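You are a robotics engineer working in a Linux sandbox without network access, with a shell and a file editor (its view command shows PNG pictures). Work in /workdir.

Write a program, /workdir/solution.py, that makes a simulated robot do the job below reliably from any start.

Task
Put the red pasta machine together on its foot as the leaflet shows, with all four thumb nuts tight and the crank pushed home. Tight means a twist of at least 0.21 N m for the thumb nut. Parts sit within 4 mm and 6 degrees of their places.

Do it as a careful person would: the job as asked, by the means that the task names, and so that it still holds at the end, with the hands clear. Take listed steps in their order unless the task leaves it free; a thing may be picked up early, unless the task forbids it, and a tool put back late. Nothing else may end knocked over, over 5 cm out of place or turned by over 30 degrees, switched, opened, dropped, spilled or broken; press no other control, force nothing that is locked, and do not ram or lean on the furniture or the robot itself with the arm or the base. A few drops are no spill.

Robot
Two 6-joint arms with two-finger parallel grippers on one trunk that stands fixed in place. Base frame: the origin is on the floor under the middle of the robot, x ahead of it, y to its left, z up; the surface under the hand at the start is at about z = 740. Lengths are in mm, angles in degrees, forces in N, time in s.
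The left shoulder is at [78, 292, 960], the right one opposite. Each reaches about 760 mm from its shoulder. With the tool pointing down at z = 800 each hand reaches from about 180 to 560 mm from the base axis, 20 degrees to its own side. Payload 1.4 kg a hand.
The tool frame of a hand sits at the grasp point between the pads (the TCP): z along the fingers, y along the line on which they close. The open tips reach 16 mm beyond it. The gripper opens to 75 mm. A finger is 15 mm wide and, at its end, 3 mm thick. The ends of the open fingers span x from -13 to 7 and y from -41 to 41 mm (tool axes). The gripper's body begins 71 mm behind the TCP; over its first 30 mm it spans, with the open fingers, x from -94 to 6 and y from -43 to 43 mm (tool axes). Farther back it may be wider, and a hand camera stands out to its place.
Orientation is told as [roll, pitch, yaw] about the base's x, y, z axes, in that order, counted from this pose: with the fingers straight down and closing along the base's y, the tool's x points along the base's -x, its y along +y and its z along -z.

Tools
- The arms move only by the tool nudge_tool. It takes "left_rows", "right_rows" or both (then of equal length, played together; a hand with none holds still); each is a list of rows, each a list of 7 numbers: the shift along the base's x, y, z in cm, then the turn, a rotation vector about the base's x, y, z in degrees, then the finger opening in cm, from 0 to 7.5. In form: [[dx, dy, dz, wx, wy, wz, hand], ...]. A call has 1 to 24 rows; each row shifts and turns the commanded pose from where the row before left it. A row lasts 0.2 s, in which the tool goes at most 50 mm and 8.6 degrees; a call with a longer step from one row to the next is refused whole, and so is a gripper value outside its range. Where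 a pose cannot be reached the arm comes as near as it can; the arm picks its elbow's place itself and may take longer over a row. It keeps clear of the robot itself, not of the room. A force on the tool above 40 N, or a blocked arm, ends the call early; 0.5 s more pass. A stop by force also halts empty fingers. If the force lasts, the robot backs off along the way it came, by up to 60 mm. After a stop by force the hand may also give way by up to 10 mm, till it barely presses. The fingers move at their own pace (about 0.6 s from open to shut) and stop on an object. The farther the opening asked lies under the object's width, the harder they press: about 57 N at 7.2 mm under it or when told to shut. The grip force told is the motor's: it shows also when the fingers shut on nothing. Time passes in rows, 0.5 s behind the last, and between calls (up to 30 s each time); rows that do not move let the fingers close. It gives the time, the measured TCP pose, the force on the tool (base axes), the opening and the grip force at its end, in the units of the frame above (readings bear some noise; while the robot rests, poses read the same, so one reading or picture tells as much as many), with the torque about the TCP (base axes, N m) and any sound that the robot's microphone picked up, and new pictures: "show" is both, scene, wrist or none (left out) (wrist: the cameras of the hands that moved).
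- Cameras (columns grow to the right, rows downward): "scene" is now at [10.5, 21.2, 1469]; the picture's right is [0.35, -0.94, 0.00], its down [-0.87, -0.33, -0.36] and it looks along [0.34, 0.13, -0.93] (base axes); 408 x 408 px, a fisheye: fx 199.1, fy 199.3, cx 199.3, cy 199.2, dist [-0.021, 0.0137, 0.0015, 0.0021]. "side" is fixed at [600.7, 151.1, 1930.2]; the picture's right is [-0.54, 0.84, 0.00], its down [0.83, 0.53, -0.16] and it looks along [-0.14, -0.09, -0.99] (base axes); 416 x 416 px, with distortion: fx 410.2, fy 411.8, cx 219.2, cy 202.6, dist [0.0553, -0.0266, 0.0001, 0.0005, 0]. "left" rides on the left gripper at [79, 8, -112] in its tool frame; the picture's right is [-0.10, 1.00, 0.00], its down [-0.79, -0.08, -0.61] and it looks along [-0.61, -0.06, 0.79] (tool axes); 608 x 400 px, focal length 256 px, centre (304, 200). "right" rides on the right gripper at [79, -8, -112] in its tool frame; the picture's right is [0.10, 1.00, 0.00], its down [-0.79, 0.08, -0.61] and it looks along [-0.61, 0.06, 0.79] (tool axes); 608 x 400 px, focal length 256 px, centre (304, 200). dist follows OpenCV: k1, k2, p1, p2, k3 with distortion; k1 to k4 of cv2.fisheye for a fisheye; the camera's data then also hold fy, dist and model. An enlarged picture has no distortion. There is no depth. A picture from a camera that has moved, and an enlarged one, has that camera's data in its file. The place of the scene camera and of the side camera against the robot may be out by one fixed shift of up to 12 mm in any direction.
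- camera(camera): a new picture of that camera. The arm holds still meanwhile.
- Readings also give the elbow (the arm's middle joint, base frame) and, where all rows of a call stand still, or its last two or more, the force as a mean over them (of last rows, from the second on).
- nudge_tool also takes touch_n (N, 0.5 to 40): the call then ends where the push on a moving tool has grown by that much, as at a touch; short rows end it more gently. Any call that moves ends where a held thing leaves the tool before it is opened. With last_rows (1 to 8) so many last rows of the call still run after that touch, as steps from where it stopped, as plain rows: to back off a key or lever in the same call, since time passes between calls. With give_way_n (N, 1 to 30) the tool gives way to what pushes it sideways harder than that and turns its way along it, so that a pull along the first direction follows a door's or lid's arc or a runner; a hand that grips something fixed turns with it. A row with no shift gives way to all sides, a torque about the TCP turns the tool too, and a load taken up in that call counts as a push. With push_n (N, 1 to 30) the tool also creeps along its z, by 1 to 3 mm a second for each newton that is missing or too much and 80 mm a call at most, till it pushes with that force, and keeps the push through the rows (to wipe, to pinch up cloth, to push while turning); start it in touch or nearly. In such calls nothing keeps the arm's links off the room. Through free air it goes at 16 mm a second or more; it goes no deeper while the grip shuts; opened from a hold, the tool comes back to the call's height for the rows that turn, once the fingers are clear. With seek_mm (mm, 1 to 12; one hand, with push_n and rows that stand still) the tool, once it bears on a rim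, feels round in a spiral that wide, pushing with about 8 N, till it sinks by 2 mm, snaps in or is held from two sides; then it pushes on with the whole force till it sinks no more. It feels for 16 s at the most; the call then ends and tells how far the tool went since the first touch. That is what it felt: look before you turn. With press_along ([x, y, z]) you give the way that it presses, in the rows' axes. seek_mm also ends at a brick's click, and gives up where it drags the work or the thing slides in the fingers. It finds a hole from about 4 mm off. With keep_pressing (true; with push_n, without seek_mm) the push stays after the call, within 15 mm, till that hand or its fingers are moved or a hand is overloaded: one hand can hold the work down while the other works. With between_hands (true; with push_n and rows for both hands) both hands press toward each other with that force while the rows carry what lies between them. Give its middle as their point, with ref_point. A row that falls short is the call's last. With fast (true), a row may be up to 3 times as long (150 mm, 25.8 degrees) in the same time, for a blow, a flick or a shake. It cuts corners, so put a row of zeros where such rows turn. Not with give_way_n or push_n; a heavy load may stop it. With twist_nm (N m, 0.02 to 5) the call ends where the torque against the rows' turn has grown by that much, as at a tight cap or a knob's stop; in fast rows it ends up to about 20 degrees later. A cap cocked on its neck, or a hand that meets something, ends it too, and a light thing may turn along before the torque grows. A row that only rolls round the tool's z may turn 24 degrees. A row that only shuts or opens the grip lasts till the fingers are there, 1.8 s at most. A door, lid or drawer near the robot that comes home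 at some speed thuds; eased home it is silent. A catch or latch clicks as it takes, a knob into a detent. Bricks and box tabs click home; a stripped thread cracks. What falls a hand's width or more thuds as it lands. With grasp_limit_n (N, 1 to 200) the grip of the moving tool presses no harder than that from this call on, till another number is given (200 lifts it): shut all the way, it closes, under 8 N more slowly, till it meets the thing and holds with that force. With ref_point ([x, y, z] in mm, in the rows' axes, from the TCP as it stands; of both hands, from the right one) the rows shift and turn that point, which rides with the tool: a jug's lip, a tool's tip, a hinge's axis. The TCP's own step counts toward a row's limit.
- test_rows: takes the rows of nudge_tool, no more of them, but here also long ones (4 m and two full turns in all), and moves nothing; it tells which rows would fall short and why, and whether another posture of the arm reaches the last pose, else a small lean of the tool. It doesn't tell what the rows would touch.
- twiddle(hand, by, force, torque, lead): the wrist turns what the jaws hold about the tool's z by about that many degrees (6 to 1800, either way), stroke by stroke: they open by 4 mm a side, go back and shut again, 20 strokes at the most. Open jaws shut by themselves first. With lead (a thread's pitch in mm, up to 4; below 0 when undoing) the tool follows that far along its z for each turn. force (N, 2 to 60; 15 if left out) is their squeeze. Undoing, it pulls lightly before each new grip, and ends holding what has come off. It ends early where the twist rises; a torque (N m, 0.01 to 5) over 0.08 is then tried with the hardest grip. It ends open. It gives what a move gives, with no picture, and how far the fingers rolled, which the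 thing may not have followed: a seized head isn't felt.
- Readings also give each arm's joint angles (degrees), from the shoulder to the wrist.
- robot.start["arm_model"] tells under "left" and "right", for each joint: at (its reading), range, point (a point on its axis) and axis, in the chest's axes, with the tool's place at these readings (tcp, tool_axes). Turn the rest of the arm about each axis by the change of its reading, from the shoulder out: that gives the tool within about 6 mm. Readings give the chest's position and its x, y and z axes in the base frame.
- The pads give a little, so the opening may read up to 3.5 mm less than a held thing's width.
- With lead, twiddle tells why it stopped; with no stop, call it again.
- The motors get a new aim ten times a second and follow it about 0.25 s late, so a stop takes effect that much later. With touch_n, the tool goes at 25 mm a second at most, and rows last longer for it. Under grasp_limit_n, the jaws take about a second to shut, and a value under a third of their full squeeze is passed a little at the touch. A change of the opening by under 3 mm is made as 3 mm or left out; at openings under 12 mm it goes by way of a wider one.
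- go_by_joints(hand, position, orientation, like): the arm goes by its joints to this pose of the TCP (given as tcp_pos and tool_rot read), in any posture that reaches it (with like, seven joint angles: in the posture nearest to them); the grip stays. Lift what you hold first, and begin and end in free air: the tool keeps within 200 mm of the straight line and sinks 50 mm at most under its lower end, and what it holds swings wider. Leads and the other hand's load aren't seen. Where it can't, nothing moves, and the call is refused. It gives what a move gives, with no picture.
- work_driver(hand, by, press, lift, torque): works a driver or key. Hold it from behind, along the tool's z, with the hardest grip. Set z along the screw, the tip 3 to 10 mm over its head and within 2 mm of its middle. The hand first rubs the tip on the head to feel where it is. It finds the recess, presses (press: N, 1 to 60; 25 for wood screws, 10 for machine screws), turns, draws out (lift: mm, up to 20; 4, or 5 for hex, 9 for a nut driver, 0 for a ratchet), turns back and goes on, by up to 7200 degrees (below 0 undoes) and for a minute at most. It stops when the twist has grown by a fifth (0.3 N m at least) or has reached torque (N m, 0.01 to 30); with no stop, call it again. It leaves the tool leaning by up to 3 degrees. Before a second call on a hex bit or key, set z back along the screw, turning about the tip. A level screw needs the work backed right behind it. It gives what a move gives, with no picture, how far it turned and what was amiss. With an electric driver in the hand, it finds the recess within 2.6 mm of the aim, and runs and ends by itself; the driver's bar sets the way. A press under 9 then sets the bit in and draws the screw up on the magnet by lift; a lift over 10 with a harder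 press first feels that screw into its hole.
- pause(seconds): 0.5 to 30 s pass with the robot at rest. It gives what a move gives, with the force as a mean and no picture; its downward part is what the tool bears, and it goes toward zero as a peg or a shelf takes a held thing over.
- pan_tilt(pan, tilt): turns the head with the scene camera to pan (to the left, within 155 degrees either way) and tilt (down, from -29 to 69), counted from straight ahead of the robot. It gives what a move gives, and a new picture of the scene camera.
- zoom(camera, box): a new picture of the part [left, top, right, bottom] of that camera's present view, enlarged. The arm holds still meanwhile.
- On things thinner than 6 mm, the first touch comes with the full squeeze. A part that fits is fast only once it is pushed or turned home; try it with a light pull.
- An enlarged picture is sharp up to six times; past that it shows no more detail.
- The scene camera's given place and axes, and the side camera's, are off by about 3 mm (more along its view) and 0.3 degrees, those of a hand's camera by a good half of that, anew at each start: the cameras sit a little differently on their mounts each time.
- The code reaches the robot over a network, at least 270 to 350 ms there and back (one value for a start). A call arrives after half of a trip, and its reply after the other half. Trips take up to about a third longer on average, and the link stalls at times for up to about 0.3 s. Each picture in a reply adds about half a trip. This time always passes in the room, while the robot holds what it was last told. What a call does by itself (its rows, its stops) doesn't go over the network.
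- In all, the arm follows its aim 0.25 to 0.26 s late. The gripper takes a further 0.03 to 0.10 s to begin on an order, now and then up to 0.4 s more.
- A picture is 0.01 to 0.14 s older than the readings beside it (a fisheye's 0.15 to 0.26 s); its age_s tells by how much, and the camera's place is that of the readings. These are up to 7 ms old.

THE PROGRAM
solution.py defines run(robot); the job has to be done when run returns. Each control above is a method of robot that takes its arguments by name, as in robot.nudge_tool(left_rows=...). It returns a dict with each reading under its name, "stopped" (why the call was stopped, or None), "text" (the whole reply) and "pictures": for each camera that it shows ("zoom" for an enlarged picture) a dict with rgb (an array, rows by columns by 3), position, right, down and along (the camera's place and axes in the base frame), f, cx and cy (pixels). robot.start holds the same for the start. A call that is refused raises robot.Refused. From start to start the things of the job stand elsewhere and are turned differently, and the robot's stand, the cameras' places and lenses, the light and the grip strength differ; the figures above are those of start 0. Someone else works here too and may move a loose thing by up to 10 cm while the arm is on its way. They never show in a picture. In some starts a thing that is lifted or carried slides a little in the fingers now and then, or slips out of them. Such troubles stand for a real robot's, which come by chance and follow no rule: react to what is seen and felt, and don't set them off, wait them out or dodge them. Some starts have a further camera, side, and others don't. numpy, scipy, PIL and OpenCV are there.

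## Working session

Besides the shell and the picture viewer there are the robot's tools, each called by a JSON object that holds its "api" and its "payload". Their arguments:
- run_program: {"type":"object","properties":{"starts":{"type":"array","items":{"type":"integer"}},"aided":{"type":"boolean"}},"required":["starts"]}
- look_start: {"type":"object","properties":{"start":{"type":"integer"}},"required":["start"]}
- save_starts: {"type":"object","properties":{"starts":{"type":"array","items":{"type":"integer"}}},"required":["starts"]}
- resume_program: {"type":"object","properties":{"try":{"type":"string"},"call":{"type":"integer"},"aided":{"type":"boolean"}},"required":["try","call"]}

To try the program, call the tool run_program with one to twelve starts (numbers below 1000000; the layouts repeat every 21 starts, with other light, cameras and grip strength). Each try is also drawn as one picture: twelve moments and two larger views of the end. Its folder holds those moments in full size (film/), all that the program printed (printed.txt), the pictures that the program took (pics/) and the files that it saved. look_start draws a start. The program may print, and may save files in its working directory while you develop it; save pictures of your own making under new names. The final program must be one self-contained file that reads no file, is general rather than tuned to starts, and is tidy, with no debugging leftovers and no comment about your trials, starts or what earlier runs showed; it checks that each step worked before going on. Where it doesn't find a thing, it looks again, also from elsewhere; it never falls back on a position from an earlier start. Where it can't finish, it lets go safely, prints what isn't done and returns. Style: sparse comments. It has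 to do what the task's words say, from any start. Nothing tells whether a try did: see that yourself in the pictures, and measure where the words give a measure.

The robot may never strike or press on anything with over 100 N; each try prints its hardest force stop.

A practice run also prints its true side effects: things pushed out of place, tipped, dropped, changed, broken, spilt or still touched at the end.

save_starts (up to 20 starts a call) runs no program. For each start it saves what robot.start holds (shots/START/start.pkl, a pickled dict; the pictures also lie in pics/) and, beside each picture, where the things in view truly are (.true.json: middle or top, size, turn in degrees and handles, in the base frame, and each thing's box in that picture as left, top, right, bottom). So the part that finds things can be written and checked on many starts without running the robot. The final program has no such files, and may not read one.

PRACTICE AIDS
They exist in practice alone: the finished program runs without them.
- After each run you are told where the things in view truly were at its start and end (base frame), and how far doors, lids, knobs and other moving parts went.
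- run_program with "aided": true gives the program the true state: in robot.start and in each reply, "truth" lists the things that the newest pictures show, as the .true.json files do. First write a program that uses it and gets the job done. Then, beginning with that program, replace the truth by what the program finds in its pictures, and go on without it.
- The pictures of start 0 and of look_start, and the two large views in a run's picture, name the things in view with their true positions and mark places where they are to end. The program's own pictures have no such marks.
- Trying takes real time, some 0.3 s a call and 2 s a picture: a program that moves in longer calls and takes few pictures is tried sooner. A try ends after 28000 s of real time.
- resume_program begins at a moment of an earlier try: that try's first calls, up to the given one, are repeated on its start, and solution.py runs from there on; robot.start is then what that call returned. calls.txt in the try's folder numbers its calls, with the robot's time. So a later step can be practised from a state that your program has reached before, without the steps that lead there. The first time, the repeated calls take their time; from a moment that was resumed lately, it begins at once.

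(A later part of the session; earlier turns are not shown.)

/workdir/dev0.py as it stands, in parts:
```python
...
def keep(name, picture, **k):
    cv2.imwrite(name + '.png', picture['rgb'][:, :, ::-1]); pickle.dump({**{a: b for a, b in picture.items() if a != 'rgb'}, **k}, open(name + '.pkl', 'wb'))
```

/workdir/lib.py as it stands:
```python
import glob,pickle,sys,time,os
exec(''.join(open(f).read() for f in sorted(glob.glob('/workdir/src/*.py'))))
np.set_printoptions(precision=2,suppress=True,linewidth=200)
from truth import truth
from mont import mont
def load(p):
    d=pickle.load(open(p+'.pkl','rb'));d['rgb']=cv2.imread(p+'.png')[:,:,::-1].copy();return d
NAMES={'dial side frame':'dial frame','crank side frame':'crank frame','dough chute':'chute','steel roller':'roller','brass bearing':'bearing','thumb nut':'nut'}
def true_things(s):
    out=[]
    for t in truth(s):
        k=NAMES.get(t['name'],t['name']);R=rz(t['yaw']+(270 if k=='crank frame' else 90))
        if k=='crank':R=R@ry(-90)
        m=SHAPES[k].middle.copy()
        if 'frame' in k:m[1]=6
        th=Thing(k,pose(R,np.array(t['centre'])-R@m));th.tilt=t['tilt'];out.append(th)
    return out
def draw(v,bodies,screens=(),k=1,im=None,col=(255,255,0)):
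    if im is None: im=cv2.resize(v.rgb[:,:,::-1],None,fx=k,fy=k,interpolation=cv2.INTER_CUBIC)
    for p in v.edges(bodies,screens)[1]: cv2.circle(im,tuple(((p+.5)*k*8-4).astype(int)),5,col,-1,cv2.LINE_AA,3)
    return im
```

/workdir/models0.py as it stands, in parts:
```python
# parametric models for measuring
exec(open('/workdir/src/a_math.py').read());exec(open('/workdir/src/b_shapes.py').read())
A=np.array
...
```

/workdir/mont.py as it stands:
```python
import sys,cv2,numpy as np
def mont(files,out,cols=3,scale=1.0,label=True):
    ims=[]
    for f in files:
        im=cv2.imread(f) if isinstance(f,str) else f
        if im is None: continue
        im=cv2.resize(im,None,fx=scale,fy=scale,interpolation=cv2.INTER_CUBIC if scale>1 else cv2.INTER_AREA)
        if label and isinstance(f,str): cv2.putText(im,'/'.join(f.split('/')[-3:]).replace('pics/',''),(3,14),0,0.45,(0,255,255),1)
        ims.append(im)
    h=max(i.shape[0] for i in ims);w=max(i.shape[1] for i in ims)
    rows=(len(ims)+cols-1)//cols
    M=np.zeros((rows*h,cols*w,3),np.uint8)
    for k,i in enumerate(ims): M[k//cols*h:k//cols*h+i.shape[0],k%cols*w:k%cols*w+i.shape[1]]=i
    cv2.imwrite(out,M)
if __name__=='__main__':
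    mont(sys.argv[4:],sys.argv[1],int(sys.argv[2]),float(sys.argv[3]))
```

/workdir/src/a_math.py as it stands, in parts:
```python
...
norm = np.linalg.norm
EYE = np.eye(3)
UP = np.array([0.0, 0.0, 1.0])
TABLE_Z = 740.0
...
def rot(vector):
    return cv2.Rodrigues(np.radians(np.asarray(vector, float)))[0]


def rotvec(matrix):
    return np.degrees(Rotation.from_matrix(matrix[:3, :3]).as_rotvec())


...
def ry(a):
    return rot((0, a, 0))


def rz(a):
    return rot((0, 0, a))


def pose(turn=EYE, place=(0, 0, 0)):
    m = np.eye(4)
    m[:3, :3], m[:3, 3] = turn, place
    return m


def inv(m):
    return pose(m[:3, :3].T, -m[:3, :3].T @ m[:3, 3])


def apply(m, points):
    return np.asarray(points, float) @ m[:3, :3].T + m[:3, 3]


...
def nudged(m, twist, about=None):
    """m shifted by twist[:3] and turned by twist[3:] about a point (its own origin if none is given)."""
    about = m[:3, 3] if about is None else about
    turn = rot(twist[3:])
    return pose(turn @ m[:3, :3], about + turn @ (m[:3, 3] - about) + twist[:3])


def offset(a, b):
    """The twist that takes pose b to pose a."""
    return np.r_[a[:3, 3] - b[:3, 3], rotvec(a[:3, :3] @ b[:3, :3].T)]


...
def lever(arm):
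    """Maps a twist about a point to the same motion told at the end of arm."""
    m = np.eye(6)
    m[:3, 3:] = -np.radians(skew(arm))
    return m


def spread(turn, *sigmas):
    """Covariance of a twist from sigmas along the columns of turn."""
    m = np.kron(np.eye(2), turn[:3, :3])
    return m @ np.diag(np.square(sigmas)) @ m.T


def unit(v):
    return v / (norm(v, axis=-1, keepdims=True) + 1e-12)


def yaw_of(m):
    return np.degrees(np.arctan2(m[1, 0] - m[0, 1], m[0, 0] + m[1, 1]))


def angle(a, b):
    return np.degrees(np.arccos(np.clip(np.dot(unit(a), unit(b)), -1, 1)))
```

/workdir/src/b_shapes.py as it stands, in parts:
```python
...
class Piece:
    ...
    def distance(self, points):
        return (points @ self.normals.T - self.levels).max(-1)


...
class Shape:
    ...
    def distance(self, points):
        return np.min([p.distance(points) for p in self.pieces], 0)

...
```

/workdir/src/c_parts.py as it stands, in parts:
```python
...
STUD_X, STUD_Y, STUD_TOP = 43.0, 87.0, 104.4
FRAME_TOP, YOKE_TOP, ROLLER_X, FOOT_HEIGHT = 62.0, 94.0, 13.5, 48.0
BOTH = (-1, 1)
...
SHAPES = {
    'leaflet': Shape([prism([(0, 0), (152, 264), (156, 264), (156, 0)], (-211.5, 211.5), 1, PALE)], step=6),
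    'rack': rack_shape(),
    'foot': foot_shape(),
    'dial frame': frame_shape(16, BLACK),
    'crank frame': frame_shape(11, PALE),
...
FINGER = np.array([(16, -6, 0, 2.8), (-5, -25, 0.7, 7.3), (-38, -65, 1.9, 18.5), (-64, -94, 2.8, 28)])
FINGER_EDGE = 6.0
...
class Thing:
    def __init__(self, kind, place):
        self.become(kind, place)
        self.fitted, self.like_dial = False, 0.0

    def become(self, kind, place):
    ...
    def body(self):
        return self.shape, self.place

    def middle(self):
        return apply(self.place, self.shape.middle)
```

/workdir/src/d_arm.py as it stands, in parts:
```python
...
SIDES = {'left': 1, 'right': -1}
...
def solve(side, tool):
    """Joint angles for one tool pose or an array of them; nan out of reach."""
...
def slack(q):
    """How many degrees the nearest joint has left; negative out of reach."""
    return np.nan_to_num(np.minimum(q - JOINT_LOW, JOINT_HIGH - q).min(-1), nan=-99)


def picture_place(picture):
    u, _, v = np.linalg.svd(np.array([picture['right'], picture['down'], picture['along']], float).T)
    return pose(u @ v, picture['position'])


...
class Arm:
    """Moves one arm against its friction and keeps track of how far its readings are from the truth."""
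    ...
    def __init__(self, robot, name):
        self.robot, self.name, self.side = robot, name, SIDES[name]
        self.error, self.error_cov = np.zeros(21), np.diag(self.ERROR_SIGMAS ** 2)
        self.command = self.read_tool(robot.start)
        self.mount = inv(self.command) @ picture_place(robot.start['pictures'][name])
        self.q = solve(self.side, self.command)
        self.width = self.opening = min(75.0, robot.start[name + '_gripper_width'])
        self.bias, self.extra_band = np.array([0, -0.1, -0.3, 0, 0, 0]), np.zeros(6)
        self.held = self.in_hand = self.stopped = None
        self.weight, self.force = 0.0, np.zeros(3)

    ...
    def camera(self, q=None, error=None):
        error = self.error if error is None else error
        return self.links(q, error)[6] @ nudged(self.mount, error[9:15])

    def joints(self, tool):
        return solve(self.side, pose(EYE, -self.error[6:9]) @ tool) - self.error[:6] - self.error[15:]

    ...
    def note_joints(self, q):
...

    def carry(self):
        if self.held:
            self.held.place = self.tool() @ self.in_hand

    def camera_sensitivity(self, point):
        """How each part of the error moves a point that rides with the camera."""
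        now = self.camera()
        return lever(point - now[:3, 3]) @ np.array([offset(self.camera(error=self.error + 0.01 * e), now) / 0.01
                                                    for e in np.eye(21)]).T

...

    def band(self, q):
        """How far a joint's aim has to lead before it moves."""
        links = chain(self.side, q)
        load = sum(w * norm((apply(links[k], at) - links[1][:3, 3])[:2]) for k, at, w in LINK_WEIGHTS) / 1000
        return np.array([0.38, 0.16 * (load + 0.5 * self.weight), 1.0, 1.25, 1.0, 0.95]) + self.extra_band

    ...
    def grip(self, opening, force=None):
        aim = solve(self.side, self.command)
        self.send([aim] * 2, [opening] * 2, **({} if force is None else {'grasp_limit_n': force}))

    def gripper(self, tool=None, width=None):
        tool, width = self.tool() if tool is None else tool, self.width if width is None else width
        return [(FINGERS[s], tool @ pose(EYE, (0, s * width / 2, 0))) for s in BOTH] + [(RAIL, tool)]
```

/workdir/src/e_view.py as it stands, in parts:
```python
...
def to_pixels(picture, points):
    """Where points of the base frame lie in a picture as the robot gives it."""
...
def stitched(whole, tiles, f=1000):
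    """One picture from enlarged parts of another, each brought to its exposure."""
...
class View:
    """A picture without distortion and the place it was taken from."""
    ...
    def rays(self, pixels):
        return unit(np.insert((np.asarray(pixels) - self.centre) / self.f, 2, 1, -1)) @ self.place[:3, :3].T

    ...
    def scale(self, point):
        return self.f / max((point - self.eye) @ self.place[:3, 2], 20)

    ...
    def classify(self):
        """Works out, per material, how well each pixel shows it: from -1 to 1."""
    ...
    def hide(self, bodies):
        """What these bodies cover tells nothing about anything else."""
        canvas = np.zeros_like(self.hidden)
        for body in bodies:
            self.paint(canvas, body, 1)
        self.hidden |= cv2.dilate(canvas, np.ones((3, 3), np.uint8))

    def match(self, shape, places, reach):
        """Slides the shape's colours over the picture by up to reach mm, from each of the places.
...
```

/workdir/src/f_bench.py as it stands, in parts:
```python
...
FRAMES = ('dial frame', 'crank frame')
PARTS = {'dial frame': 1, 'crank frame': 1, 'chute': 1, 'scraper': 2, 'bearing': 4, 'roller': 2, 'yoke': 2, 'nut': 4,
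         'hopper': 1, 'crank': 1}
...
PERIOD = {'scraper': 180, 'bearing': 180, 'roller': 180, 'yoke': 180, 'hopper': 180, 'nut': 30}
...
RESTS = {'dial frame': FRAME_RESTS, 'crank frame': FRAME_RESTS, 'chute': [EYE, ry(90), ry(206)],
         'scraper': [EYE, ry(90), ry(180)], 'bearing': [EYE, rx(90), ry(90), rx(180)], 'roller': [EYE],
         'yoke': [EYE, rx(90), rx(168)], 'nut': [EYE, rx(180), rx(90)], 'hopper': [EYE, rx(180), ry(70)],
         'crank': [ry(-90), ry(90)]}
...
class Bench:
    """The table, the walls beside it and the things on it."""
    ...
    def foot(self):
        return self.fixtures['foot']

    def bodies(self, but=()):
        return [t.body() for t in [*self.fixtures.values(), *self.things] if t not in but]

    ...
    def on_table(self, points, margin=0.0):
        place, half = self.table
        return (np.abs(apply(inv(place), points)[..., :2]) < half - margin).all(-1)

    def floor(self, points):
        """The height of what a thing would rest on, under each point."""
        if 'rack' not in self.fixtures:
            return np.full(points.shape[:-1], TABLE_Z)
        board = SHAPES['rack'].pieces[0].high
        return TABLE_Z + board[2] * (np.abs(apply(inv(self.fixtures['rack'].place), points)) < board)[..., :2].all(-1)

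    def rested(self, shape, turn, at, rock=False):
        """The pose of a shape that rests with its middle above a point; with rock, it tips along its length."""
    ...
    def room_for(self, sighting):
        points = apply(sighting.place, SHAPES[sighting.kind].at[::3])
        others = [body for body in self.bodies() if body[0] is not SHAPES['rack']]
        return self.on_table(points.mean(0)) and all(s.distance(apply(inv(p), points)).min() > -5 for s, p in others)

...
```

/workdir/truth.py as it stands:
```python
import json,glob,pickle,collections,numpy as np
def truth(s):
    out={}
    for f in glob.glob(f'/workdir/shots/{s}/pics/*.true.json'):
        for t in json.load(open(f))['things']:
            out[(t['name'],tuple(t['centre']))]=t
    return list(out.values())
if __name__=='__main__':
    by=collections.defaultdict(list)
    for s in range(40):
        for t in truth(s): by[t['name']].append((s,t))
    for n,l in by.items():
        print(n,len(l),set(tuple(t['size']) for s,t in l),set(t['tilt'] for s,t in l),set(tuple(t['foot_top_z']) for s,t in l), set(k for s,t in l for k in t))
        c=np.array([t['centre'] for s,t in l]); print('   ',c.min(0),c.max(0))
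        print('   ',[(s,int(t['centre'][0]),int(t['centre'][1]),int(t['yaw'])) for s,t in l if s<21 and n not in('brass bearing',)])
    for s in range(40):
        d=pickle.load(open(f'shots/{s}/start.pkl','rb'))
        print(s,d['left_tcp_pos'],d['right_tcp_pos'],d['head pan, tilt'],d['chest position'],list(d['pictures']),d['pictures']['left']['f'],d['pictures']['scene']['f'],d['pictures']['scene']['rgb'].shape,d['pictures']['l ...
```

```bash
cd /workdir; export OMP_NUM_THREADS=1 OPENBLAS_NUM_THREADS=1; python - <<'E'
s=open('src/f_bench.py').read()
s=s.replace("all(s.distance(apply(inv(p), points)).min() > -5 for s, p in others)","all(np.mean(s.distance(apply(inv(p), points)) < -2) < 0.2 for s, p in others)")
open('src/f_bench.py','w').write(s)
s=open('src/b_shapes.py').read()
s=s.replace("""        return (points @ self.normals.T - self.levels).max(-1)
""","""        outside = norm(np.maximum(self.low - points, points - self.high).clip(0), axis=-1)
        return np.maximum((points @ self.normals.T - self.levels).max(-1), np.where(outside > 0, outside, -np.inf))
""")
open('src/b_shapes.py','w').write(s)
E
cat > src/g_plan.py <<'E'


# ---------------------------------------------------------------- grasps

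PINCH = np.array([-1.0, 0.0, 9.0])
X, Y, Z = EYE


def finger_balls():
    """Balls that fill a finger: centre, radius and the margin to keep."""
    balls = []
    for z in (14.5, 11.5, 8, 4, -1, -7, -14, -23, -34, -46, -58):
        far, inner, outer = (np.interp(-z, -FINGER[:, 0], FINGER[:, i]) for i in (1, 2, 3))
        r = (outer - inner) / 2
        count = int((FINGER_EDGE - far - 2 * r) / (1.6 * r + 2)) + 2
        balls += [(x, inner + r, z, r, 0.04 * (14.5 - z)) for x in np.linspace(far + r, FINGER_EDGE - r, count)]
    return np.array(balls)


FINGER_BALLS = finger_balls()
# Link, centre and radius with the margin to keep.
ARM_BALLS = np.array([(6, x, y, -77, 17) for x in np.linspace(-83, -5, 5) for y in np.linspace(-34, 34, 5)]
                     + [(6, -44, 0, z, 36) for z in (-105, -130, -155)] + [(6, -84, 0, -95, 20), (6, 85, 0, -120, 24)]
                     + [(6, x, 0, -122, 13) for x in (0, 18, 36, 54)]
                     + [(4, 0, 0, 0, 46), (3, 70, 0, -74, 50), (3, 60, 0, -30, 48), (3, 0, 0, 0, 50), (2, 0, 0, 0, 55)]
                     + [(2, x, 0, 60, 48) for x in (40, 90, 140, 190)] + [(1, 0, 0, z, 52) for z in (80, 140, 200)], float)


def carried(places, points):
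    """Points as each of an array of poses carries them."""
    return np.einsum('nij,kj->nki', places[:, :3, :3], points, optimize=True) + places[:, None, :3, 3]


def finger_centres(tools, widths):
    sides = [carried(tools, FINGER_BALLS[:, :3] * (1, s, 1)) + (s * widths / 2 * tools[:, :3, 1].T).T[:, None] for s in BOTH]
    return np.concatenate(sides, 1)


def sites(kind):
    """Where a part can be pinched: point, closing axis, width, cost, and whether that serves only to fetch it."""
    def signed(*values):
        return sorted({s * v for v in values for s in BOTH})

    def askew(points, axis, thickness):
        return [(p, rz(a) @ axis, thickness / np.cos(np.radians(a)) + 24 * np.tan(np.radians(abs(a))), abs(a) / 4, True)
                for p in points for a in signed(22, 42)]

    def around(point, axis, width, cost, step=15, rough=False):
        return [(point, rot(axis * a) @ X, width, cost, rough) for a in range(0, 180, step)]

    if kind in FRAMES:
        return ([((x, 0, z), Y, 22, abs(x) / 12 + (z > 50), abs(x) > 35) for x in signed(0, 16, 30, 47) for z in (54, 47)]
                + [((x, 0, 31), Y, 22, 4, True) for x in signed(47)] + askew([(x, 0, 53) for x in signed(44)], Y, 22)
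                + [((0, 19, 30), X, 32 if kind == 'dial frame' else 22, 5, True), ((0, -2, 31), Z, 62, 5, False)])
    if kind == 'chute':
        return ([((0, y, z), X, 52, abs(y) / 25 + z - 10, False) for y in signed(0, 20, 40, 58) for z in (10, 11.5)]
                + askew([(0, y, 11) for y in signed(62)], X, 46))
    if kind == 'scraper':
        return ([((0, y, z), X, 4, abs(y) / 20 + z / 3 - 3, abs(y) > 50) for y in signed(0, 20, 40, 66) for z in (10, 12)]
                + askew([(0, y, 11) for y in signed(68)], X, 4)
                + [((x, y, 7.5), Z, 15, 5, False) for x in signed(3) for y in signed(0, 40)])
    if kind == 'bearing':
        return ([((x, 0, z), Y, 14, 1.5 * (x == 0) + z / 4 - 5, False) for x in signed(0, 6.5) for z in (21, 24)]
                + [((0, 0, z), X, 23, 2, False) for z in (12, 22)] + [((0, 0, 6), Y, 14, 2, False), ((0, 0, 15), Z, 30, 4, True)])
    if kind == 'roller':
        return [s for y in signed(0, 14, 35, 62) for s in around((0, y, 0), Y, 25, abs(y) / 7, 12, abs(y) > 20)]
    if kind == 'yoke':
        return ([((x, 0, 24.5), Y, 22, abs(x) / 12, abs(x) > 35) for x in signed(0, 16, 30, 47)]
                + askew([(x, 0, 23) for x in signed(44)], Y, 22) + [((x, 0, 26.4), Z, 11, 5, False) for x in signed(14)])
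    if kind == 'nut':
        return (around((0, 0, 12), Z, 27.5, 0) + [((0, 0, 8.5), Z, 17, 3, True)]
                + [((0, 0, 12), rz(a) @ ry(22) @ X, 30.5, 7, True) for a in range(0, 360, 20)])
    if kind == 'hopper':
        return ([((0, y, z), Y, 3.2, 1, False) for y in signed(69.4) for z in (23, 27)]
                + [((0, y, 32), X, 56.6, 1 + abs(y) / 20, False) for y in signed(0, 25, 50)]
                + [((s * 24.3, y, 27), ry(s * 19.8) @ X, 2.5, 3 + abs(y) / 25, False) for s in BOTH for y in signed(0, 40)])
    return (around((0, -8, 0), Y, 20, 0) + around((0, -30, -58.4), Y, 19.2, 3)
            + [((0, -7.5, z), Y, 4.7, 2, False) for z in (-20, -32)])


class Grasps:
    """Tool poses in a part's frame that pinch it without touching it elsewhere."""

    def __init__(self, kind):
        rows = []
        for point, axis, width, cost, rough in sites(kind):
            first = unit(np.cross(axis, Z if abs(axis[2]) < 0.999 else Y))
            for along, y, back in itertools.product([rot(axis * a) @ first for a in range(0, 360, 9)], (axis, -axis), (0, 3)):
                turn = np.c_[np.cross(y, along), y, along]
                rows.append((pose(turn, point - turn @ PINCH - back * along), width, cost + back / 2, rough))
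        tools, widths, costs, rough = map(np.array, zip(*rows))
        free = (SHAPES[kind].distance(finger_centres(tools, widths + 4)) > np.tile(FINGER_BALLS[:, 3], 2) + 0.3).all(1)
        near = ARM_BALLS[ARM_BALLS[:, 0] == 6]
        free &= (SHAPES[kind].distance(carried(tools, near[:, 1:4])) > near[:, 4]).all(1)
        self.tools, self.widths, self.costs, self.rough = tools[free], widths[free], costs[free], rough[free]


def way_out(tools):
    """The steepest way up that keeps the fingers in their planes."""
    y = tools[..., :3, 1]
    return unit(UP - y * y[..., 2:] - 0.05 * tools[..., :3, 2])


def raised(tools, by):
    tools = tools.copy()
    tools[..., :3, 3] += by
    return tools


# ---------------------------------------------------------------- planning

ROOMY, HOVER = 10.0, 45.0


class Target:
    """A pose to bring a part to, from so far along a direction."""

    def __init__(self, place, cost=0.0, entry=30.0, way=UP, final=False):
        self.place, self.cost, self.entry, self.way, self.final = place, cost, entry, way, final


class Move:
    def __init__(self, arm, grip, width, gap, target, cost, rough):
        self.arm, self.grip, self.width, self.gap, self.target = arm, grip, width, gap, target
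        self.cost, self.rough = cost, rough


class Planner:
    def __init__(self, bench, arms):
        self.bench, self.arms, self.known = bench, arms, {}

    def grasps(self, kind):
        if kind not in self.known:
            self.known[kind] = Grasps(kind)
        return self.known[kind]

    def clearance(self, centres, radii, but=(), cap=ROOMY, table=True):
        """The least gap, up to cap, between each row of balls and the room."""
        points, radii = centres.reshape(-1, 3), np.broadcast_to(radii, centres.shape[:2]).ravel()
        gaps = np.minimum(cap, points[:, 2] - TABLE_Z - radii) if table else np.full(len(points), cap)
        for normal, level in self.bench.walls:
            gaps = np.minimum(gaps, level - 5 - points @ normal - radii)
        x, y, z = points.T.copy()
        for shape, place in self.bench.bodies(but):
            corners = apply(place, shape.corners)
            low, high, reach = corners.min(0), corners.max(0), radii + cap
            i = np.flatnonzero((z - reach < high[2]) & (y - reach < high[1]) & (y + reach > low[1]))
            i = i[(x[i] - reach[i] < high[0]) & (x[i] + reach[i] > low[0])]
            local = apply(inv(place), points[i])
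            for piece in shape.pieces if len(i) else []:
                j = np.flatnonzero(np.maximum(piece.low - local, local - piece.high).max(1) < reach[i])
                gaps[i[j]] = np.minimum(gaps[i[j]], piece.distance(local[j]) - radii[i[j]])
        return gaps.reshape(centres.shape[:2]).min(1)

    def arm_clearance(self, arm, q, widths, but=(), cap=ROOMY, load=None):
        """The same for an arm in each of the postures q, its fingers at each of the widths, with a load in its hand."""
        links = arm.links(q)
        centres = [carried(links[k], ARM_BALLS[ARM_BALLS[:, 0] == k, 1:4]) for k in (6, 4, 3, 2, 1)]
        centres += [finger_centres(links[6], w + np.zeros(len(q))) for w in widths]
        radii = np.r_[ARM_BALLS[:, 4], np.tile(FINGER_BALLS[:, 3] + FINGER_BALLS[:, 4], 2 * len(widths))]
        if load is not None:
            centres, radii = centres + [carried(links[6], load)], np.r_[radii, np.full(len(load), 2.0)]
        return self.clearance(np.concatenate(centres, 1), radii, but, cap)

    def strain(self, arm, tools, away):
        """Postures for tool poses, and how awkward they are there and a way off; inf out of reach."""
        q, off = arm.joints(tools), arm.joints(raised(tools, away))
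        spare = np.minimum(slack(q), slack(off) + 1)
        with np.errstate(invalid='ignore'):
            cost = ((14 - spare).clip(0) / 3 + (50 - q[..., 2]).clip(0) / 10 + (np.abs(q[..., 4] - 90) / 50) ** 4
                    + (np.degrees(np.arccos(-tools[..., 2, 2].clip(-1, 1))) / 36) ** 2)
            return q, np.where((spare > 2.5) & (np.abs(q[..., 4] - 90) < 76), cost, np.inf)

    def picks(self, arm, thing, place, among):
        """The cost of each of these grasps on a part at a place, and how far the fingers may stand off it."""
        grasps = self.grasps(thing.kind)
        tools, widths = place @ grasps.tools[among], grasps.widths[among]
        q, cost = self.strain(arm, tools, HOVER * way_out(tools))
        gaps, i = np.zeros(len(among)), np.flatnonzero(np.isfinite(cost))
        if len(i):
            room = self.arm_clearance(arm, q[i], [widths[i], widths[i] + 6], [thing], 6)
            cost[i] += np.where(room > 0.5, 5 / room.clip(0.5), np.inf)
            i = i[room > 0.5]
            gaps[i] = 3
        if len(i):
            tips = finger_centres(tools[i], np.minimum(widths[i] + 18, 75))
            wide = self.clearance(tips, np.tile(FINGER_BALLS[:, 3], 2), [thing], 3, False) > 2.5
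            gaps[i[wide]], cost[i[~wide]] = 9, cost[i[~wide]] + 2
        return cost + grasps.costs[among], gaps

    def best_drop(self, arm, thing, grips, widths, costs, targets, limit=np.inf):
        """The cheapest pair of a grip and a target at which the hand has room: cost and the two indices."""
        places, away = np.array([t.place for t in targets]), np.array([t.way * t.entry for t in targets])
        q, cost = self.strain(arm, places[None] @ grips[:, None], away)
        cost = (cost + costs[:, None] + [t.cost for t in targets]).ravel()
        order, best = np.argsort(cost)[:6000], (limit, None, None)
        for start in range(0, len(order), 200):
            i = order[start:start + 200]
            i = i[cost[i] + 0.8 < best[0]]
            if not len(i):
                break
            g = i // len(targets)
            room = self.arm_clearance(arm, q.reshape(-1, 6)[i], [widths[g], widths[g] + 5], [thing], 6)
            total = cost[i] + np.where(room > 0.3, 5 / room.clip(0.3), np.inf)
            if total.min() < best[0]:
                best = (total.min(), *divmod(i[np.argmin(total)], len(targets)))
        return best

    def pickable(self, thing, arms=None):
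        """Per arm, the grasps that it can take on a part where it lies: indices, costs and finger gaps."""
        grasps, options = self.grasps(thing.kind), {}
        among = np.flatnonzero((thing.place @ grasps.tools)[:, 2, 2] < -0.1)
        for arm in arms or self.arms:
            cost, gaps = self.picks(arm, thing, thing.place, among)
            cost += thing.shunned(arm, grasps.tools[among])
            i = np.argsort(cost)[:np.isfinite(cost).sum()]
            if len(i):
                options[arm] = among[i], cost[i], gaps[i]
        return options

    def best_move(self, thing, options, targets, most=2000):
        grasps, best = self.grasps(thing.kind), None
        for arm, (among, costs, gaps) in options.items():
            i = np.flatnonzero(~(grasps.rough[among] & targets[0].final))[:most]
            if len(i):
                cost, g, t = self.best_drop(arm, thing, grasps.tools[among[i]], grasps.widths[among[i]], costs[i], targets,
                                            best.cost if best else np.inf)
                if g is not None:
                    k = among[i[g]]
                    best = Move(arm, grasps.tools[k], grasps.widths[k], gaps[i[g]], targets[t], cost, grasps.rough[k])
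        return best

    def spots(self, thing, rests, count=140):
        """Free places on the table's near part to set a part down at."""
        shape, yaws = thing.shape, range(0, 360, 30)
        turned = np.array([self.bench.rested(shape, rz(a) @ r, np.zeros(3)) for r in rests for a in yaws])
        grid = np.mgrid[280:500:25, -500:501:25, :1].reshape(3, -1).T
        places = np.concatenate([raised(turned, at) for at in grid[self.bench.on_table(grid, 35)]])
        points = carried(places, shape.at[::len(shape.at) // 40])
        room = np.where(self.bench.on_table(points, 15).all(1), self.clearance(points, 0, [thing], 45, False), 0)
        room[(self.bench.floor(points) > TABLE_Z).any(1)] = 0
        places, room = places[room > 14], room[room > 14]
        chosen = np.argsort(-room - 35 * RANDOM.random(len(room)))
        return [Target(places[i], 60 / room[i]) for i in chosen[:count * 4]]

    def finishing_costs(self, thing, goals, spots):
        """What it would cost to take a part from each spot to its goal, going by reach alone at the spot."""
        grasps, places = self.grasps(thing.kind), np.array([s.place for s in spots])
        best = np.full(len(spots), np.inf)
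        for arm in self.arms:
            among = np.flatnonzero(~grasps.rough)
            costs = np.full(len(among), np.inf)
            for goal in goals:
                q, cost = self.strain(arm, goal.place @ grasps.tools[among], goal.way * goal.entry)
                cost += goal.cost + grasps.costs[among]
                i = np.argsort(cost)[:min(np.isfinite(cost).sum(), 2400 // len(goals))]
                if len(i):
                    room = self.arm_clearance(arm, q[i], [grasps.widths[among[i]] + 5], [thing], 6)
                    costs[i] = np.minimum(costs[i], cost[i] + np.where(room > 0.3, 5 / room.clip(0.3), np.inf))
            i = np.argsort(costs)[:min(np.isfinite(costs).sum(), 150)]
            if len(i):
                tools = places[:, None] @ grasps.tools[among[i]]
                low = carried(tools.reshape(-1, 4, 4), LOWEST)[..., 2].min(1).reshape(tools.shape[:2]) < TABLE_Z + 0.7
                best = np.minimum(best, (self.strain(arm, tools, HOVER * UP)[1] + costs[i] + np.where(low, np.inf, 0)).min(1))
        return best

    def waystations(self, thing, goals):
        """Spots to set a part down at, each with what it would still cost from there."""
        lying = rz(-yaw_of(thing.place)) @ thing.place[:3, :3]
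        nearest = max(RESTS[thing.kind], key=lambda rest: rest[2] @ lying[2])
        spots = self.spots(thing, [RESTS[thing.kind][0]] + [nearest] * (nearest is not RESTS[thing.kind][0]))
        left = self.finishing_costs(thing, goals, spots) if spots else np.array([])
        good = np.array([s.place for s, cost in zip(spots, left) if np.isfinite(cost)])
        for spot, cost in zip(spots, left):
            if np.isinf(cost):
                apart = (3 - np.einsum('nij,ij->n', good[:, :3, :3], spot.place[:3, :3])
                         + norm(good[:, :3, 3] - spot.place[:3, 3], axis=1) / 150).min() if len(good) else 0
                cost = 25 + 3 * apart
            spot.cost += cost
        return spots

    def plan(self, thing, goals):
        """The next move for a part: to its goal or, where that is out of reach or awkward, to a better place."""
        options = self.pickable(thing)
        direct = self.best_move(thing, options, goals)
        if not options or direct and direct.cost < 13 + 6 * thing.moves:
            return direct
        spots = self.waystations(thing, goals)
        detour = self.best_move(thing, options, spots, 120) if spots else None
        return detour if not direct or detour and detour.cost < direct.cost + 3 - 6 * thing.moves else direct


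RANDOM = np.random.default_rng(1)
# The corners of the hand that can be lowest.
LOWEST = np.array([(6, 0, 16), (-6, 0, 16), (-25, 0, -5), (-65, 0, -38), (-100, 0, -62), (110, 0, -105)], float)


# ---------------------------------------------------------------- the leaflet's steps

def goals_for(kind, at, yaw, foot):
    """The poses in which a part sits right, or from which it drops into its seat."""
    entry = {'chute': 70, 'scraper': 40, 'bearing': 25, 'roller': 45, 'yoke': 55, 'nut': 20, 'hopper': 20, 'crank': 35}
    turns = [rz(yaw + a) for a in range(0, 360, 15 if kind == 'nut' else PERIOD.get(kind, 360))]
    if kind == 'roller':
        turns = [turn @ ry(a) for turn in turns for a in range(-60, 61, 12)]
    drops = {'chute': (0, 2, 4), 'roller': (0, 6, 12)}.get(kind, (0,))
    way = -foot[:3, 1] if kind == 'crank' else UP
    return [Target(foot @ pose(turn, at + drop * UP), drop / 3, entry.get(kind, 115) - drop, way, True)
            for turn in turns for drop in drops]


STEPS = [[('dial frame', (0, STUD_Y, 0), 0), ('crank frame', (0, -STUD_Y, 0), 180)],
         [('chute', (0, 0, 0), 0)],
         [('scraper', (a * ROLLER_X, 0, 34), 0) for a in (1, -1)],
         [('bearing', (a * ROLLER_X, b * STUD_Y, 50), 0) for a in (1, -1) for b in BOTH],
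         [('roller', (a * ROLLER_X, 0, 66.1), 0) for a in (1, -1)],
         [('yoke', (0, b * STUD_Y, FRAME_TOP), 0) for b in BOTH],
         [('nut', (a * STUD_X, b * STUD_Y, YOKE_TOP), 0) for a in (1, -1) for b in BOTH],
         [('hopper', (0, 0, YOKE_TOP), 0)],
         [('crank', (0, -110, 30), 0)]]
E
python - <<'E'
s=open('/workdir/src/c_parts.py').read()
s=s.replace("        self.fitted, self.like_dial = False, 0.0\n","        self.fitted, self.like_dial, self.moves, self.failures = False, 0.0, 0, []\n")
s=s.replace("""    def middle(self):
""","""    def shunned(self, arm, grips):
        \"\"\"An extra cost for grips like those that have failed.\"\"\"
        return sum(4.0 * (hand is arm) * (norm(grips[:, :3, 3] - grip[:3, 3], axis=1) < 10)
                   * (grips[:, :3, 2] @ grip[:3, 2] > 0.96) for hand, grip in self.failures)

    def middle(self):
""")
open('/workdir/src/c_parts.py','w').write(s)
E
cat >> lib.py <<'E'
class FakeRobot:
    def __init__(s,n): s.start=pickle.load(open(f'/workdir/shots/{n}/start.pkl','rb'))
KNOWN={}
def world(s):
    T,F,table,walls=pickle.load(open(f'/workdir/sv/{s}.world','rb'));b=Bench();b.things=[Thing(k,p) for k,p in T];b.fixtures={k:Thing(k,p) for k,p in F.items()};b.table,b.walls=table,walls
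    r=FakeRobot(s);P=Planner(b,[Arm(r,h) for h in SIDES]);P.known=KNOWN;return b,P
def lean(T): return round(angle(T[:3,2],-UP))
E
cat > t_plan.py <<'E'
from lib import *
for s in [int(a) for a in sys.argv[1:]] or range(21):
    b,P=world(s);t0=time.time();out=[]
    for step in STEPS:
        for kind,at,yaw in step:
            if kind=='crank':continue
            goals=goals_for(kind,np.array(at),yaw,b.foot.place);tag='';th=None
            for it in range(4):
                ms=[(P.plan(t,goals),t) for t in ([th] if th else b.things) if t.kind==kind and not t.fitted]
                ok=[m for m in ms if m[0]]
                if not ok: th=th or ms[0][1];tag+='!!%s'%th.middle()[:2].round();break
                m,th=min(ok,key=lambda m:m[0].cost)
                tag+='%s%s%d(%d>%d)'%(m.arm.name[0].upper(),'~' if m.rough else '',m.cost,lean(th.place@m.grip),lean(m.target.place@m.grip));th.place=m.target.place;th.moves+=1
                if m.target.final:break
            th.place=b.foot.place@pose(rz(yaw),at);th.fitted=True;out.append(kind[:2]+':'+tag)
    print(s,'%.0fs'%(time.time()-t0),' '.join(out),flush=True)
E
python t_survey.py 3; timeout 550 python t_plan.py 0 1 2 3; python -c "
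from lib import *
for k in PARTS: t=time.time();print(k,len(Grasps(k).tools),round(time.time()-t,1),end='; ')"
```

```text
3 4.1s [512.67  -4.33] -0.1 3 [] [('scraper', array([8., 2., 1.]), 0)] minq (1.25, 'crank')
0 7s di:L7(9>9)L4(18>18) cr:R4(36>36) ch:L7(0>0) sc:R8(3>0)L5(27>27) sc:R7(45>45) be:L4(27>27) be:L3(9>9) be:L4(18>18) be:L3(9>9) ro:L3(25>29) ro:R5(2>48) yo:L3(27>27) yo:L3(18>18) nu:R4(36>36) nu:R10(45>45)L3(18>18) nu:R7(45>45) nu:!![636.  73.] ho:L3(18>18)
1 2s di:L10(18>18)L4(18>18) cr:R11(36>36)R4(18>18) ch:L7(27>27) sc:R5(35>36) sc:R4(28>27) be:R3(18>18) be:L3(18>18) be:L6(36>36) be:L3(18>18) ro:R2(4>26) ro:R5(2>48) yo:L5(45>45) yo:L3(18>18) nu:R3(27>27) nu:R6(45>45) nu:R2(9>9) nu:R6(45>45) ho:L3(27>27)
2 4s di:L5(36>36) cr:R~16(45>45)R3(18>18) ch:R5(18>18) sc:R14(45>45)R4(18>18) sc:R~13(27>27)R3(9>9) be:R3(18>18) be:L4(27>27) be:L5(9>9)R3(9>9) be:L4(27>27) ro:R1(1>12) ro:R5(1>48) yo:L5(9>9)R3(18>18) yo:L~20(54>54)R3(27>27) nu:R2(18>18) nu:R4(36>36) nu:R2(9>9) nu:!![ 775. -307.] ho:R3(18>18)
3 2s di:L9(10>9)L4(18>18) cr:R~14(45>45)R3(18>18) ch:R6(27>27) sc:R6(36>36) sc:R4(27>27) be:L6(45>45) be:L3(18>18) be:L6(45>45) be:!![716. 469.] ro:R2(7>26) ro:R5(2>48) yo:L5(45>45) yo:L3(18>18) nu:R3(27>27) nu:R14(36>36)L3(27>27) nu:!![645. -54.] nu:!![ 732. -495.] ho:L3(18>18)
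dial frame 2252 0.3; crank frame 2492 0.2; chute 2388 0.1; scraper 3350 0.2; bearing 1600 0.1; roller 12144 1.8; yoke 1860 0.2; nut 4960 0.2; hopper 1050 0.2; crank 2019 0.6; 
```

```bash
cd /workdir; export OMP_NUM_THREADS=1 OPENBLAS_NUM_THREADS=1; timeout 550 python t_plan.py $(seq 4 20) > v/plan.txt; python - <<'E'
import re
for l in open('/workdir/v/plan.txt'):
    l=re.sub(r'\[\s*(\S+)\s+(\S+)\s*\]',r'[\1,\2]',l);w=l.split()
    print(w[0],[x for x in w[2:] if '!!' in x or '~' in x or max(map(int,re.findall(r'[LR]~?(\d+)',x)))>12], sum(len(re.findall('[LR]',x)) for x in w[2:]))
E
```

```text
4 ['sc:R~14(27>27)R4(27>27)'] 20
5 ['di:R~26(46>45)L4(18>18)', 'sc:!![743.,-166.]', 'nu:!![750.,-383.]'] 19
6 ['sc:R~21(45>45)R3(18>18)', 'yo:!![491.,490.]'] 20
7 ['sc:R~20(45>45)L6(36>36)', 'sc:R~20(45>45)L4(27>27)', 'nu:!![667.,-42.]', 'nu:!![742.,-37.]'] 20
8 ['ch:!![404.,25.]', 'nu:!![623.,13.]'] 17
9 ['sc:!![642.,-155.]', 'nu:!![776.,-365.]', 'nu:!![758.,-453.]'] 17
10 ['ch:!![674.,-145.]'] 19
11 ['yo:L~15(54>54)L3(18>18)', 'nu:!![744.,-446.]'] 20
12 ['di:L~16(45>45)L4(18>18)', 'sc:R13(45>45)L4(18>18)', 'nu:!![713.,18.]'] 21
13 ['cr:R~17(46>45)L4(27>27)'] 21
14 ['cr:R~16(46>45)R3(18>18)', 'nu:!![771.,-427.]'] 21
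15 ['cr:R~17(63>63)R3(27>27)', 'yo:L~13(36>36)L3(18>18)'] 22
16 ['di:L~16(45>45)L4(18>18)', 'cr:!![752.,-101.]', 'ch:L13(9>9)L6(27>27)', 'yo:L~16(54>54)L3(18>18)', 'nu:!![618.,-41.]'] 20
17 ['di:R~25(63>63)L4(18>18)', 'sc:!![691.,-70.]'] 20
18 ['cr:R13(46>45)R3(18>18)', 'sc:!![732.,1.]', 'nu:!![730.,-496.]'] 18
19 ['cr:R~11(18>18)R3(18>18)', 'be:L14(54>54)R3(18>18)', 'nu:!![774.,-347.]'] 22
20 ['cr:R~19(54>54)R4(27>27)'] 20
```

```bash
cd /workdir; export OMP_NUM_THREADS=1 OPENBLAS_NUM_THREADS=1
python - <<'E'
s=open('src/d_arm.py').read()
a=s.index("    def camera_sensitivity");b=s.index("    def band(self")
s=s[:a]+'''    def sensitivity(self, place_of, point):
        """How each part of the error moves a point that rides with place_of(error)."""
        now = place_of(self.error)
        return lever(point - now[:3, 3]) @ np.array([offset(place_of(self.error + 0.01 * e), now) / 0.01 for e in np.eye(21)]).T

    def doubt(self, point):
        """The covariance of the camera's place, told at a point."""
        slope = self.sensitivity(lambda error: self.camera(error=error), point)
        return slope @ self.error_cov @ slope.T

    def learn(self, place_of, seen, point, information, floor=(0.3, 0.1)):
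        """Takes in that place_of(error) was measured as seen; information holds for a twist about point."""
        information = np.linalg.solve(np.eye(6) + information * np.repeat(floor, 3) ** 2, information)
        prior = self.error
        for _ in range(3):
            slope, motion = self.sensitivity(place_of, point), seen @ inv(place_of(self.error))
            gain = self.error_cov @ slope.T @ np.linalg.solve(information @ slope @ self.error_cov @ slope.T + np.eye(6), information)
            self.error = prior + gain @ (np.r_[apply(motion, point) - point, rotvec(motion)] + slope @ (self.error - prior))
        self.error_cov = self.error_cov - gain @ slope @ self.error_cov
        self.error_cov = (self.error_cov + self.error_cov.T) / 2
        self.carry()

'''+s[b:]
open('src/d_arm.py','w').write(s)
E
cat > src/h_eyes.py <<'E'


# ---------------------------------------------------------------- looking

class Eyes:
    """Takes pictures and reads from them where the arms, the machine and the parts are."""

    def __init__(self, robot, bench):
        self.robot, self.bench = robot, bench

    def overview(self):
        """The whole table through the head camera, enlarged piece by piece."""
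        whole = self.robot.pan_tilt(pan=0, tilt=55)['pictures']['scene']
        pixels = to_pixels(whole, [(x, y, TABLE_Z) for x in (215, 500, 870) for y in (-700, 0, 700)])
        low, high, tile = pixels.min(0), pixels.max(0), whole['rgb'].shape[1] / 5
        xs, ys = (np.linspace(a, b - tile, int(np.ceil((b - a) / (0.9 * tile) - 0.1))) for a, b in zip(low, high))
        tiles = [self.robot.zoom(camera='scene', box=[*map(float, (x, y, x + tile, y + tile))])['pictures']['zoom']
                 for x in xs for y in ys]
        return View(stitched(whole, tiles), picture_place(whole))

    def look(self, arm, points=None, margin=12.0):
        """A picture from a hand's camera, enlarged to the points if there are any."""
        size = arm.lens.size
        low, high = np.zeros(2), size
        if points is not None:
            arm.lens.place = arm.camera()
            pixels, margin = arm.lens.pixels(points), margin * arm.lens.scale(points.mean(0))
            low, high = (pixels.min(0) - margin).clip(0, size), (pixels.max(0) + margin).clip(0, size)
        span = size * np.clip(((high - low) / size).max(), 0.2, 1)
        low = ((low + high - span) / 2).clip(0, size - span)
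        picture = self.robot.zoom(camera=arm.name, box=[*map(float, low), *map(float, low + span)])['pictures']['zoom']
        arm.note_picture(picture)
        return View(picture, arm.camera())

    def machine(self):
        return [self.bench.foot.body()] + [t.body() for t in self.bench.things if t.fitted]

    def loose(self, arm):
        return [t.body() for t in self.bench.things if not t.fitted] + arm.gripper()

    def anchor(self, arm, view):
        """Sets the arm's error right by the machine in a picture; tells whether that worked."""
        bodies, screens, start = self.machine(), self.loose(arm), np.eye(4)
        shape, place = bodies[0]
        centre = apply(place, shape.middle)
        doubt = 4 * arm.doubt(centre) + spread(EYE, 1, 1, 1, 0.3, 0.3, 0.3)
        off = np.sqrt(np.trace(doubt[:3, :3])) / 2
        if off > 6:
            view.classify().hide(arm.gripper())
            places = [nudged(place, np.r_[(centre - view.eye) * far, UP * yaw], centre)
                      for far in (-0.1, -0.05, 0, 0.05, 0.1) for yaw in (-8, -4, 0, 4, 8)]
            (*_, shift), best = max(zip(view.match(shape, places, 4 * off), places), key=lambda r: r[0][0] * (1 + r[0][1]))
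            turn = np.degrees(np.cross(unit(centre - view.eye), view.rays(view.pixels(centre) + shift)))
            start = nudged(best, np.r_[0, 0, 0, turn], view.eye) @ inv(place)
            screens = arm.gripper()
        first = int(np.clip(2.5 * off * view.scale(centre), 7, 16))
        fit = view.fit(bodies, doubt, screens, start, (first,) * (1 + (off > 6)) + (first * 2 // 3, 5, 4))
        self.note(view, 'anchor', fit, bodies, screens)  # DEBUG
        if fit.quality < 0.4 or fit.count < 150:
            return False
        arm.learn(lambda error: arm.camera(error=error), inv(fit.motion) @ view.place, centre, fit.information)
        view.place = inv(fit.motion) @ view.place
        return True

    def gauge_fingers(self, arm, view):
        """Learns how the camera sits on the hand from the fingers in its picture."""
        place_of = lambda error: nudged(arm.mount, error[9:15])
        view.place, fingers = place_of(arm.error), arm.gripper(np.eye(4))[:2]
        fit = view.fit(fingers, spread(EYE, 2.5, 2.5, 2.5, 0.25, 0.25, 0.25), reaches=(16, 12, 8, 5, 4))
        self.note(view, 'fingers', fit, fingers, [])  # DEBUG
        if fit.quality > 0.3:
            arm.learn(place_of, inv(fit.motion) @ view.place, fit.centre, fit.information, (0.6, 0.5))
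E
python - <<'E'
s=open('/workdir/src/d_arm.py').read()
s=s.replace("""        self.mount = inv(self.command) @ picture_place(robot.start['pictures'][name])
""","""        self.lens = View(robot.start['pictures'][name], picture_place(robot.start['pictures'][name]))
        self.mount = inv(self.command) @ self.lens.place
""")
s=s.replace("""    def carry(self):""","""    def note_picture(self, picture):
        q = solve(self.side, picture_place(picture) @ inv(self.mount))
        if np.isfinite(q).all():
            self.note_joints(q)

    def carry(self):""")
open('/workdir/src/d_arm.py','w').write(s)
E
cat > t_cal.py <<'E'
from lib import *
ims=[]
def note(self,v,tag,fit,bodies,screens):
    print('   ',tag,fit.twist,'q%.2f n%d'%(fit.quality,fit.count));ims.append(draw(v,[(s,fit.motion@p) for s,p in bodies],screens))
Eyes.note=note
for s in map(int,sys.argv[1:]):
    b,P=world(s);E=Eyes(None,b)
    for a in P.arms:
        print(s,a.name)
        for n in ['fingers_%s'%a.name]+['cal_%s%d'%(a.name,k) for k in range(3)]:
            p=load(f'sv/{s}/{n}');a.mount=p['mount'];a.width=p['w'];a.note_picture(p);v=View(p,a.camera())
            if n[0]=='f':E.gauge_fingers(a,v)
            else:E.anchor(a,v)
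        print('  err',a.error[:15],'\n  sig',np.sqrt(np.diag(a.error_cov))[:15])
mont(ims[:12],'v/a.png',4,.66)
E
python t_cal.py 3 0 7 14
```

```text
3 left
    fingers [ 2.06 -0.26 -1.28 -0.53 -1.44  0.36] q0.57 n1780
    anchor [ 4.43  1.77  1.87 -0.54 -0.26 -0.05] q0.81 n2077
    anchor [-0.4  -2.52  3.13  0.21  0.19  0.06] q0.80 n2635
    anchor [ 0.82  0.57 -0.62 -0.31  0.33  0.19] q0.80 n2360
  err [ 0.08 -1.57  2.32 -0.4   0.22 -0.1   2.9  -6.47 -1.3  -1.8  -0.22  0.7  -0.06  0.19 -0.12] 
  sig [0.57 0.99 1.29 0.83 0.28 0.56 4.04 3.95 3.9  0.54 0.66 0.65 0.15 0.14 0.21]
3 right
    fingers [-2.25  0.13 -1.78 -0.54 -1.08 -0.07] q0.61 n1740
    anchor [ 4.54  5.55 -6.8  -0.46  0.23  0.52] q0.83 n2135
    anchor [ 0.44  3.44  2.63  0.04 -0.24  0.09] q0.82 n2673
    anchor [ 1.66 -0.38  1.52 -0.06  0.38 -0.14] q0.82 n2344
  err [-0.43 -2.28  2.35 -0.45 -0.21  0.14 -0.64 -1.15 -0.34  2.06 -0.46  1.1  -0.08  0.19  0.01] 
  sig [0.57 0.99 1.27 0.81 0.28 0.56 4.07 3.95 3.83 0.53 0.67 0.64 0.15 0.14 0.21]
0 left
    fingers [ 4.42 -0.22 -3.88  0.75 -0.88  0.41] q0.52 n1740
    anchor [-0.38 -8.34 -1.94 -2.02 -0.61 -1.94] q0.82 n2390
    anchor [ 2.58 -5.72  3.97  0.44 -0.22 -0.04] q0.82 n1935
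    anchor [ 0.17 -0.29 -0.47 -0.19  0.5   0.32] q0.77 n2682
  err [-0.19 -1.44  2.44  0.4   1.62  1.36  8.5  -9.01  4.4  -4.06 -0.53  2.95 -0.22  0.1  -0.15] 
  sig [0.58 0.96 1.25 0.8  0.27 0.57 4.03 3.95 3.75 0.55 0.67 0.66 0.15 0.15 0.21]
0 right
    fingers [ 0.46 -1.1  -1.31  0.46 -0.94  0.31] q0.55 n1781
    anchor [ 4.1   0.09 -0.26  0.29 -0.64 -1.55] q0.81 n1652
    anchor [ 1.62  1.49  2.79  0.32 -0.32  0.11] q0.82 n1843
    anchor [ 2.07  2.46  0.9   0.1   0.1  -0.16] q0.82 n1862
  err [-0.31  0.23  0.04  0.57 -0.32 -1.8   3.08  0.19  3.19 -0.91  0.23  0.5  -0.19  0.21 -0.08] 
  sig [0.57 1.03 1.33 0.83 0.28 0.56 4.23 4.04 3.94 0.54 0.68 0.64 0.16 0.14 0.21]
7 left
    fingers [-2.   -1.45  1.16 -0.17 -0.55 -0.16] q0.52 n1783
    anchor [-6.6  -5.45 -2.05 -0.97  1.16 -0.53] q0.77 n2114
    anchor [ 2.39 -0.18  1.6   0.1   0.39  0.08] q0.80 n2636
    anchor [ 0.59  0.15 -1.11 -0.39  0.48  0.34] q0.76 n2280
  err [-0.3  -1.24  1.89 -1.56  1.31 -0.23 -1.45 -4.5   1.31  1.37  1.22 -1.51 -0.11  0.12  0.05] 
  sig [0.55 0.98 1.28 0.82 0.28 0.54 4.02 3.87 3.87 0.54 0.67 0.65 0.15 0.14 0.21]
7 right
    fingers [ 1.12 -1.18 -0.97  0.44 -0.88  0.21] q0.56 n1793
    anchor [ 4.57  2.73  7.07  1.74 -1.53 -0.89] q0.81 n1979
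    anchor [ 2.62  1.83  4.18 -0.09 -0.15 -0.37] q0.81 n2641
    anchor [-0.63  1.89  0.77  0.4   0.7  -0.23] q0.79 n2349
  err [-0.04 -0.37  1.72  0.7   0.61 -1.34  7.93  6.15  2.54 -1.07  0.81  0.65 -0.11  0.01 -0.09] 
  sig [0.56 1.   1.3  0.82 0.26 0.55 4.04 3.92 3.89 0.53 0.66 0.64 0.15 0.14 0.21]
14 left
    fingers [-0.59 -0.11  0.48 -0.41 -1.27  0.3 ] q0.55 n1773
    anchor [-10.96  -7.93  11.83  -3.1    0.73  -3.08] q0.80 n1613
    anchor [-0.99 -1.67  2.25 -0.13 -0.34 -0.09] q0.81 n1813
    anchor [1.99 2.19 1.21 0.01 0.29 0.22] q0.83 n1810
  err [  0.11  -0.02   0.38   0.51   3.37   2.39  -2.57 -14.16  -0.77   0.83   0.12  -0.61   0.14   0.15  -0.15] 
  sig [0.57 1.04 1.35 0.86 0.28 0.57 4.28 4.01 4.01 0.55 0.69 0.66 0.16 0.14 0.21]
14 right
    fingers [ 1.64 -0.53 -4.83  0.41 -1.04  0.33] q0.52 n1740
    anchor [ 2.01  3.4  -0.23 -1.02  0.26 -1.65] q0.80 n2511
    anchor [ 0.12 -0.16  2.66 -0.08  0.14  0.37] q0.83 n1836
    anchor [ 1.55  0.94 -1.46  0.75  0.01 -0.34] q0.80 n2840
  err [-0.85 -1.09  1.34 -0.65 -1.27 -2.26 -2.65 -3.96 -1.84 -1.75  0.39  4.1   0.15  0.21 -0.13] 
  sig [0.57 0.98 1.29 0.82 0.28 0.56 4.06 3.94 3.86 0.53 0.67 0.65 0.15 0.15 0.21]
```

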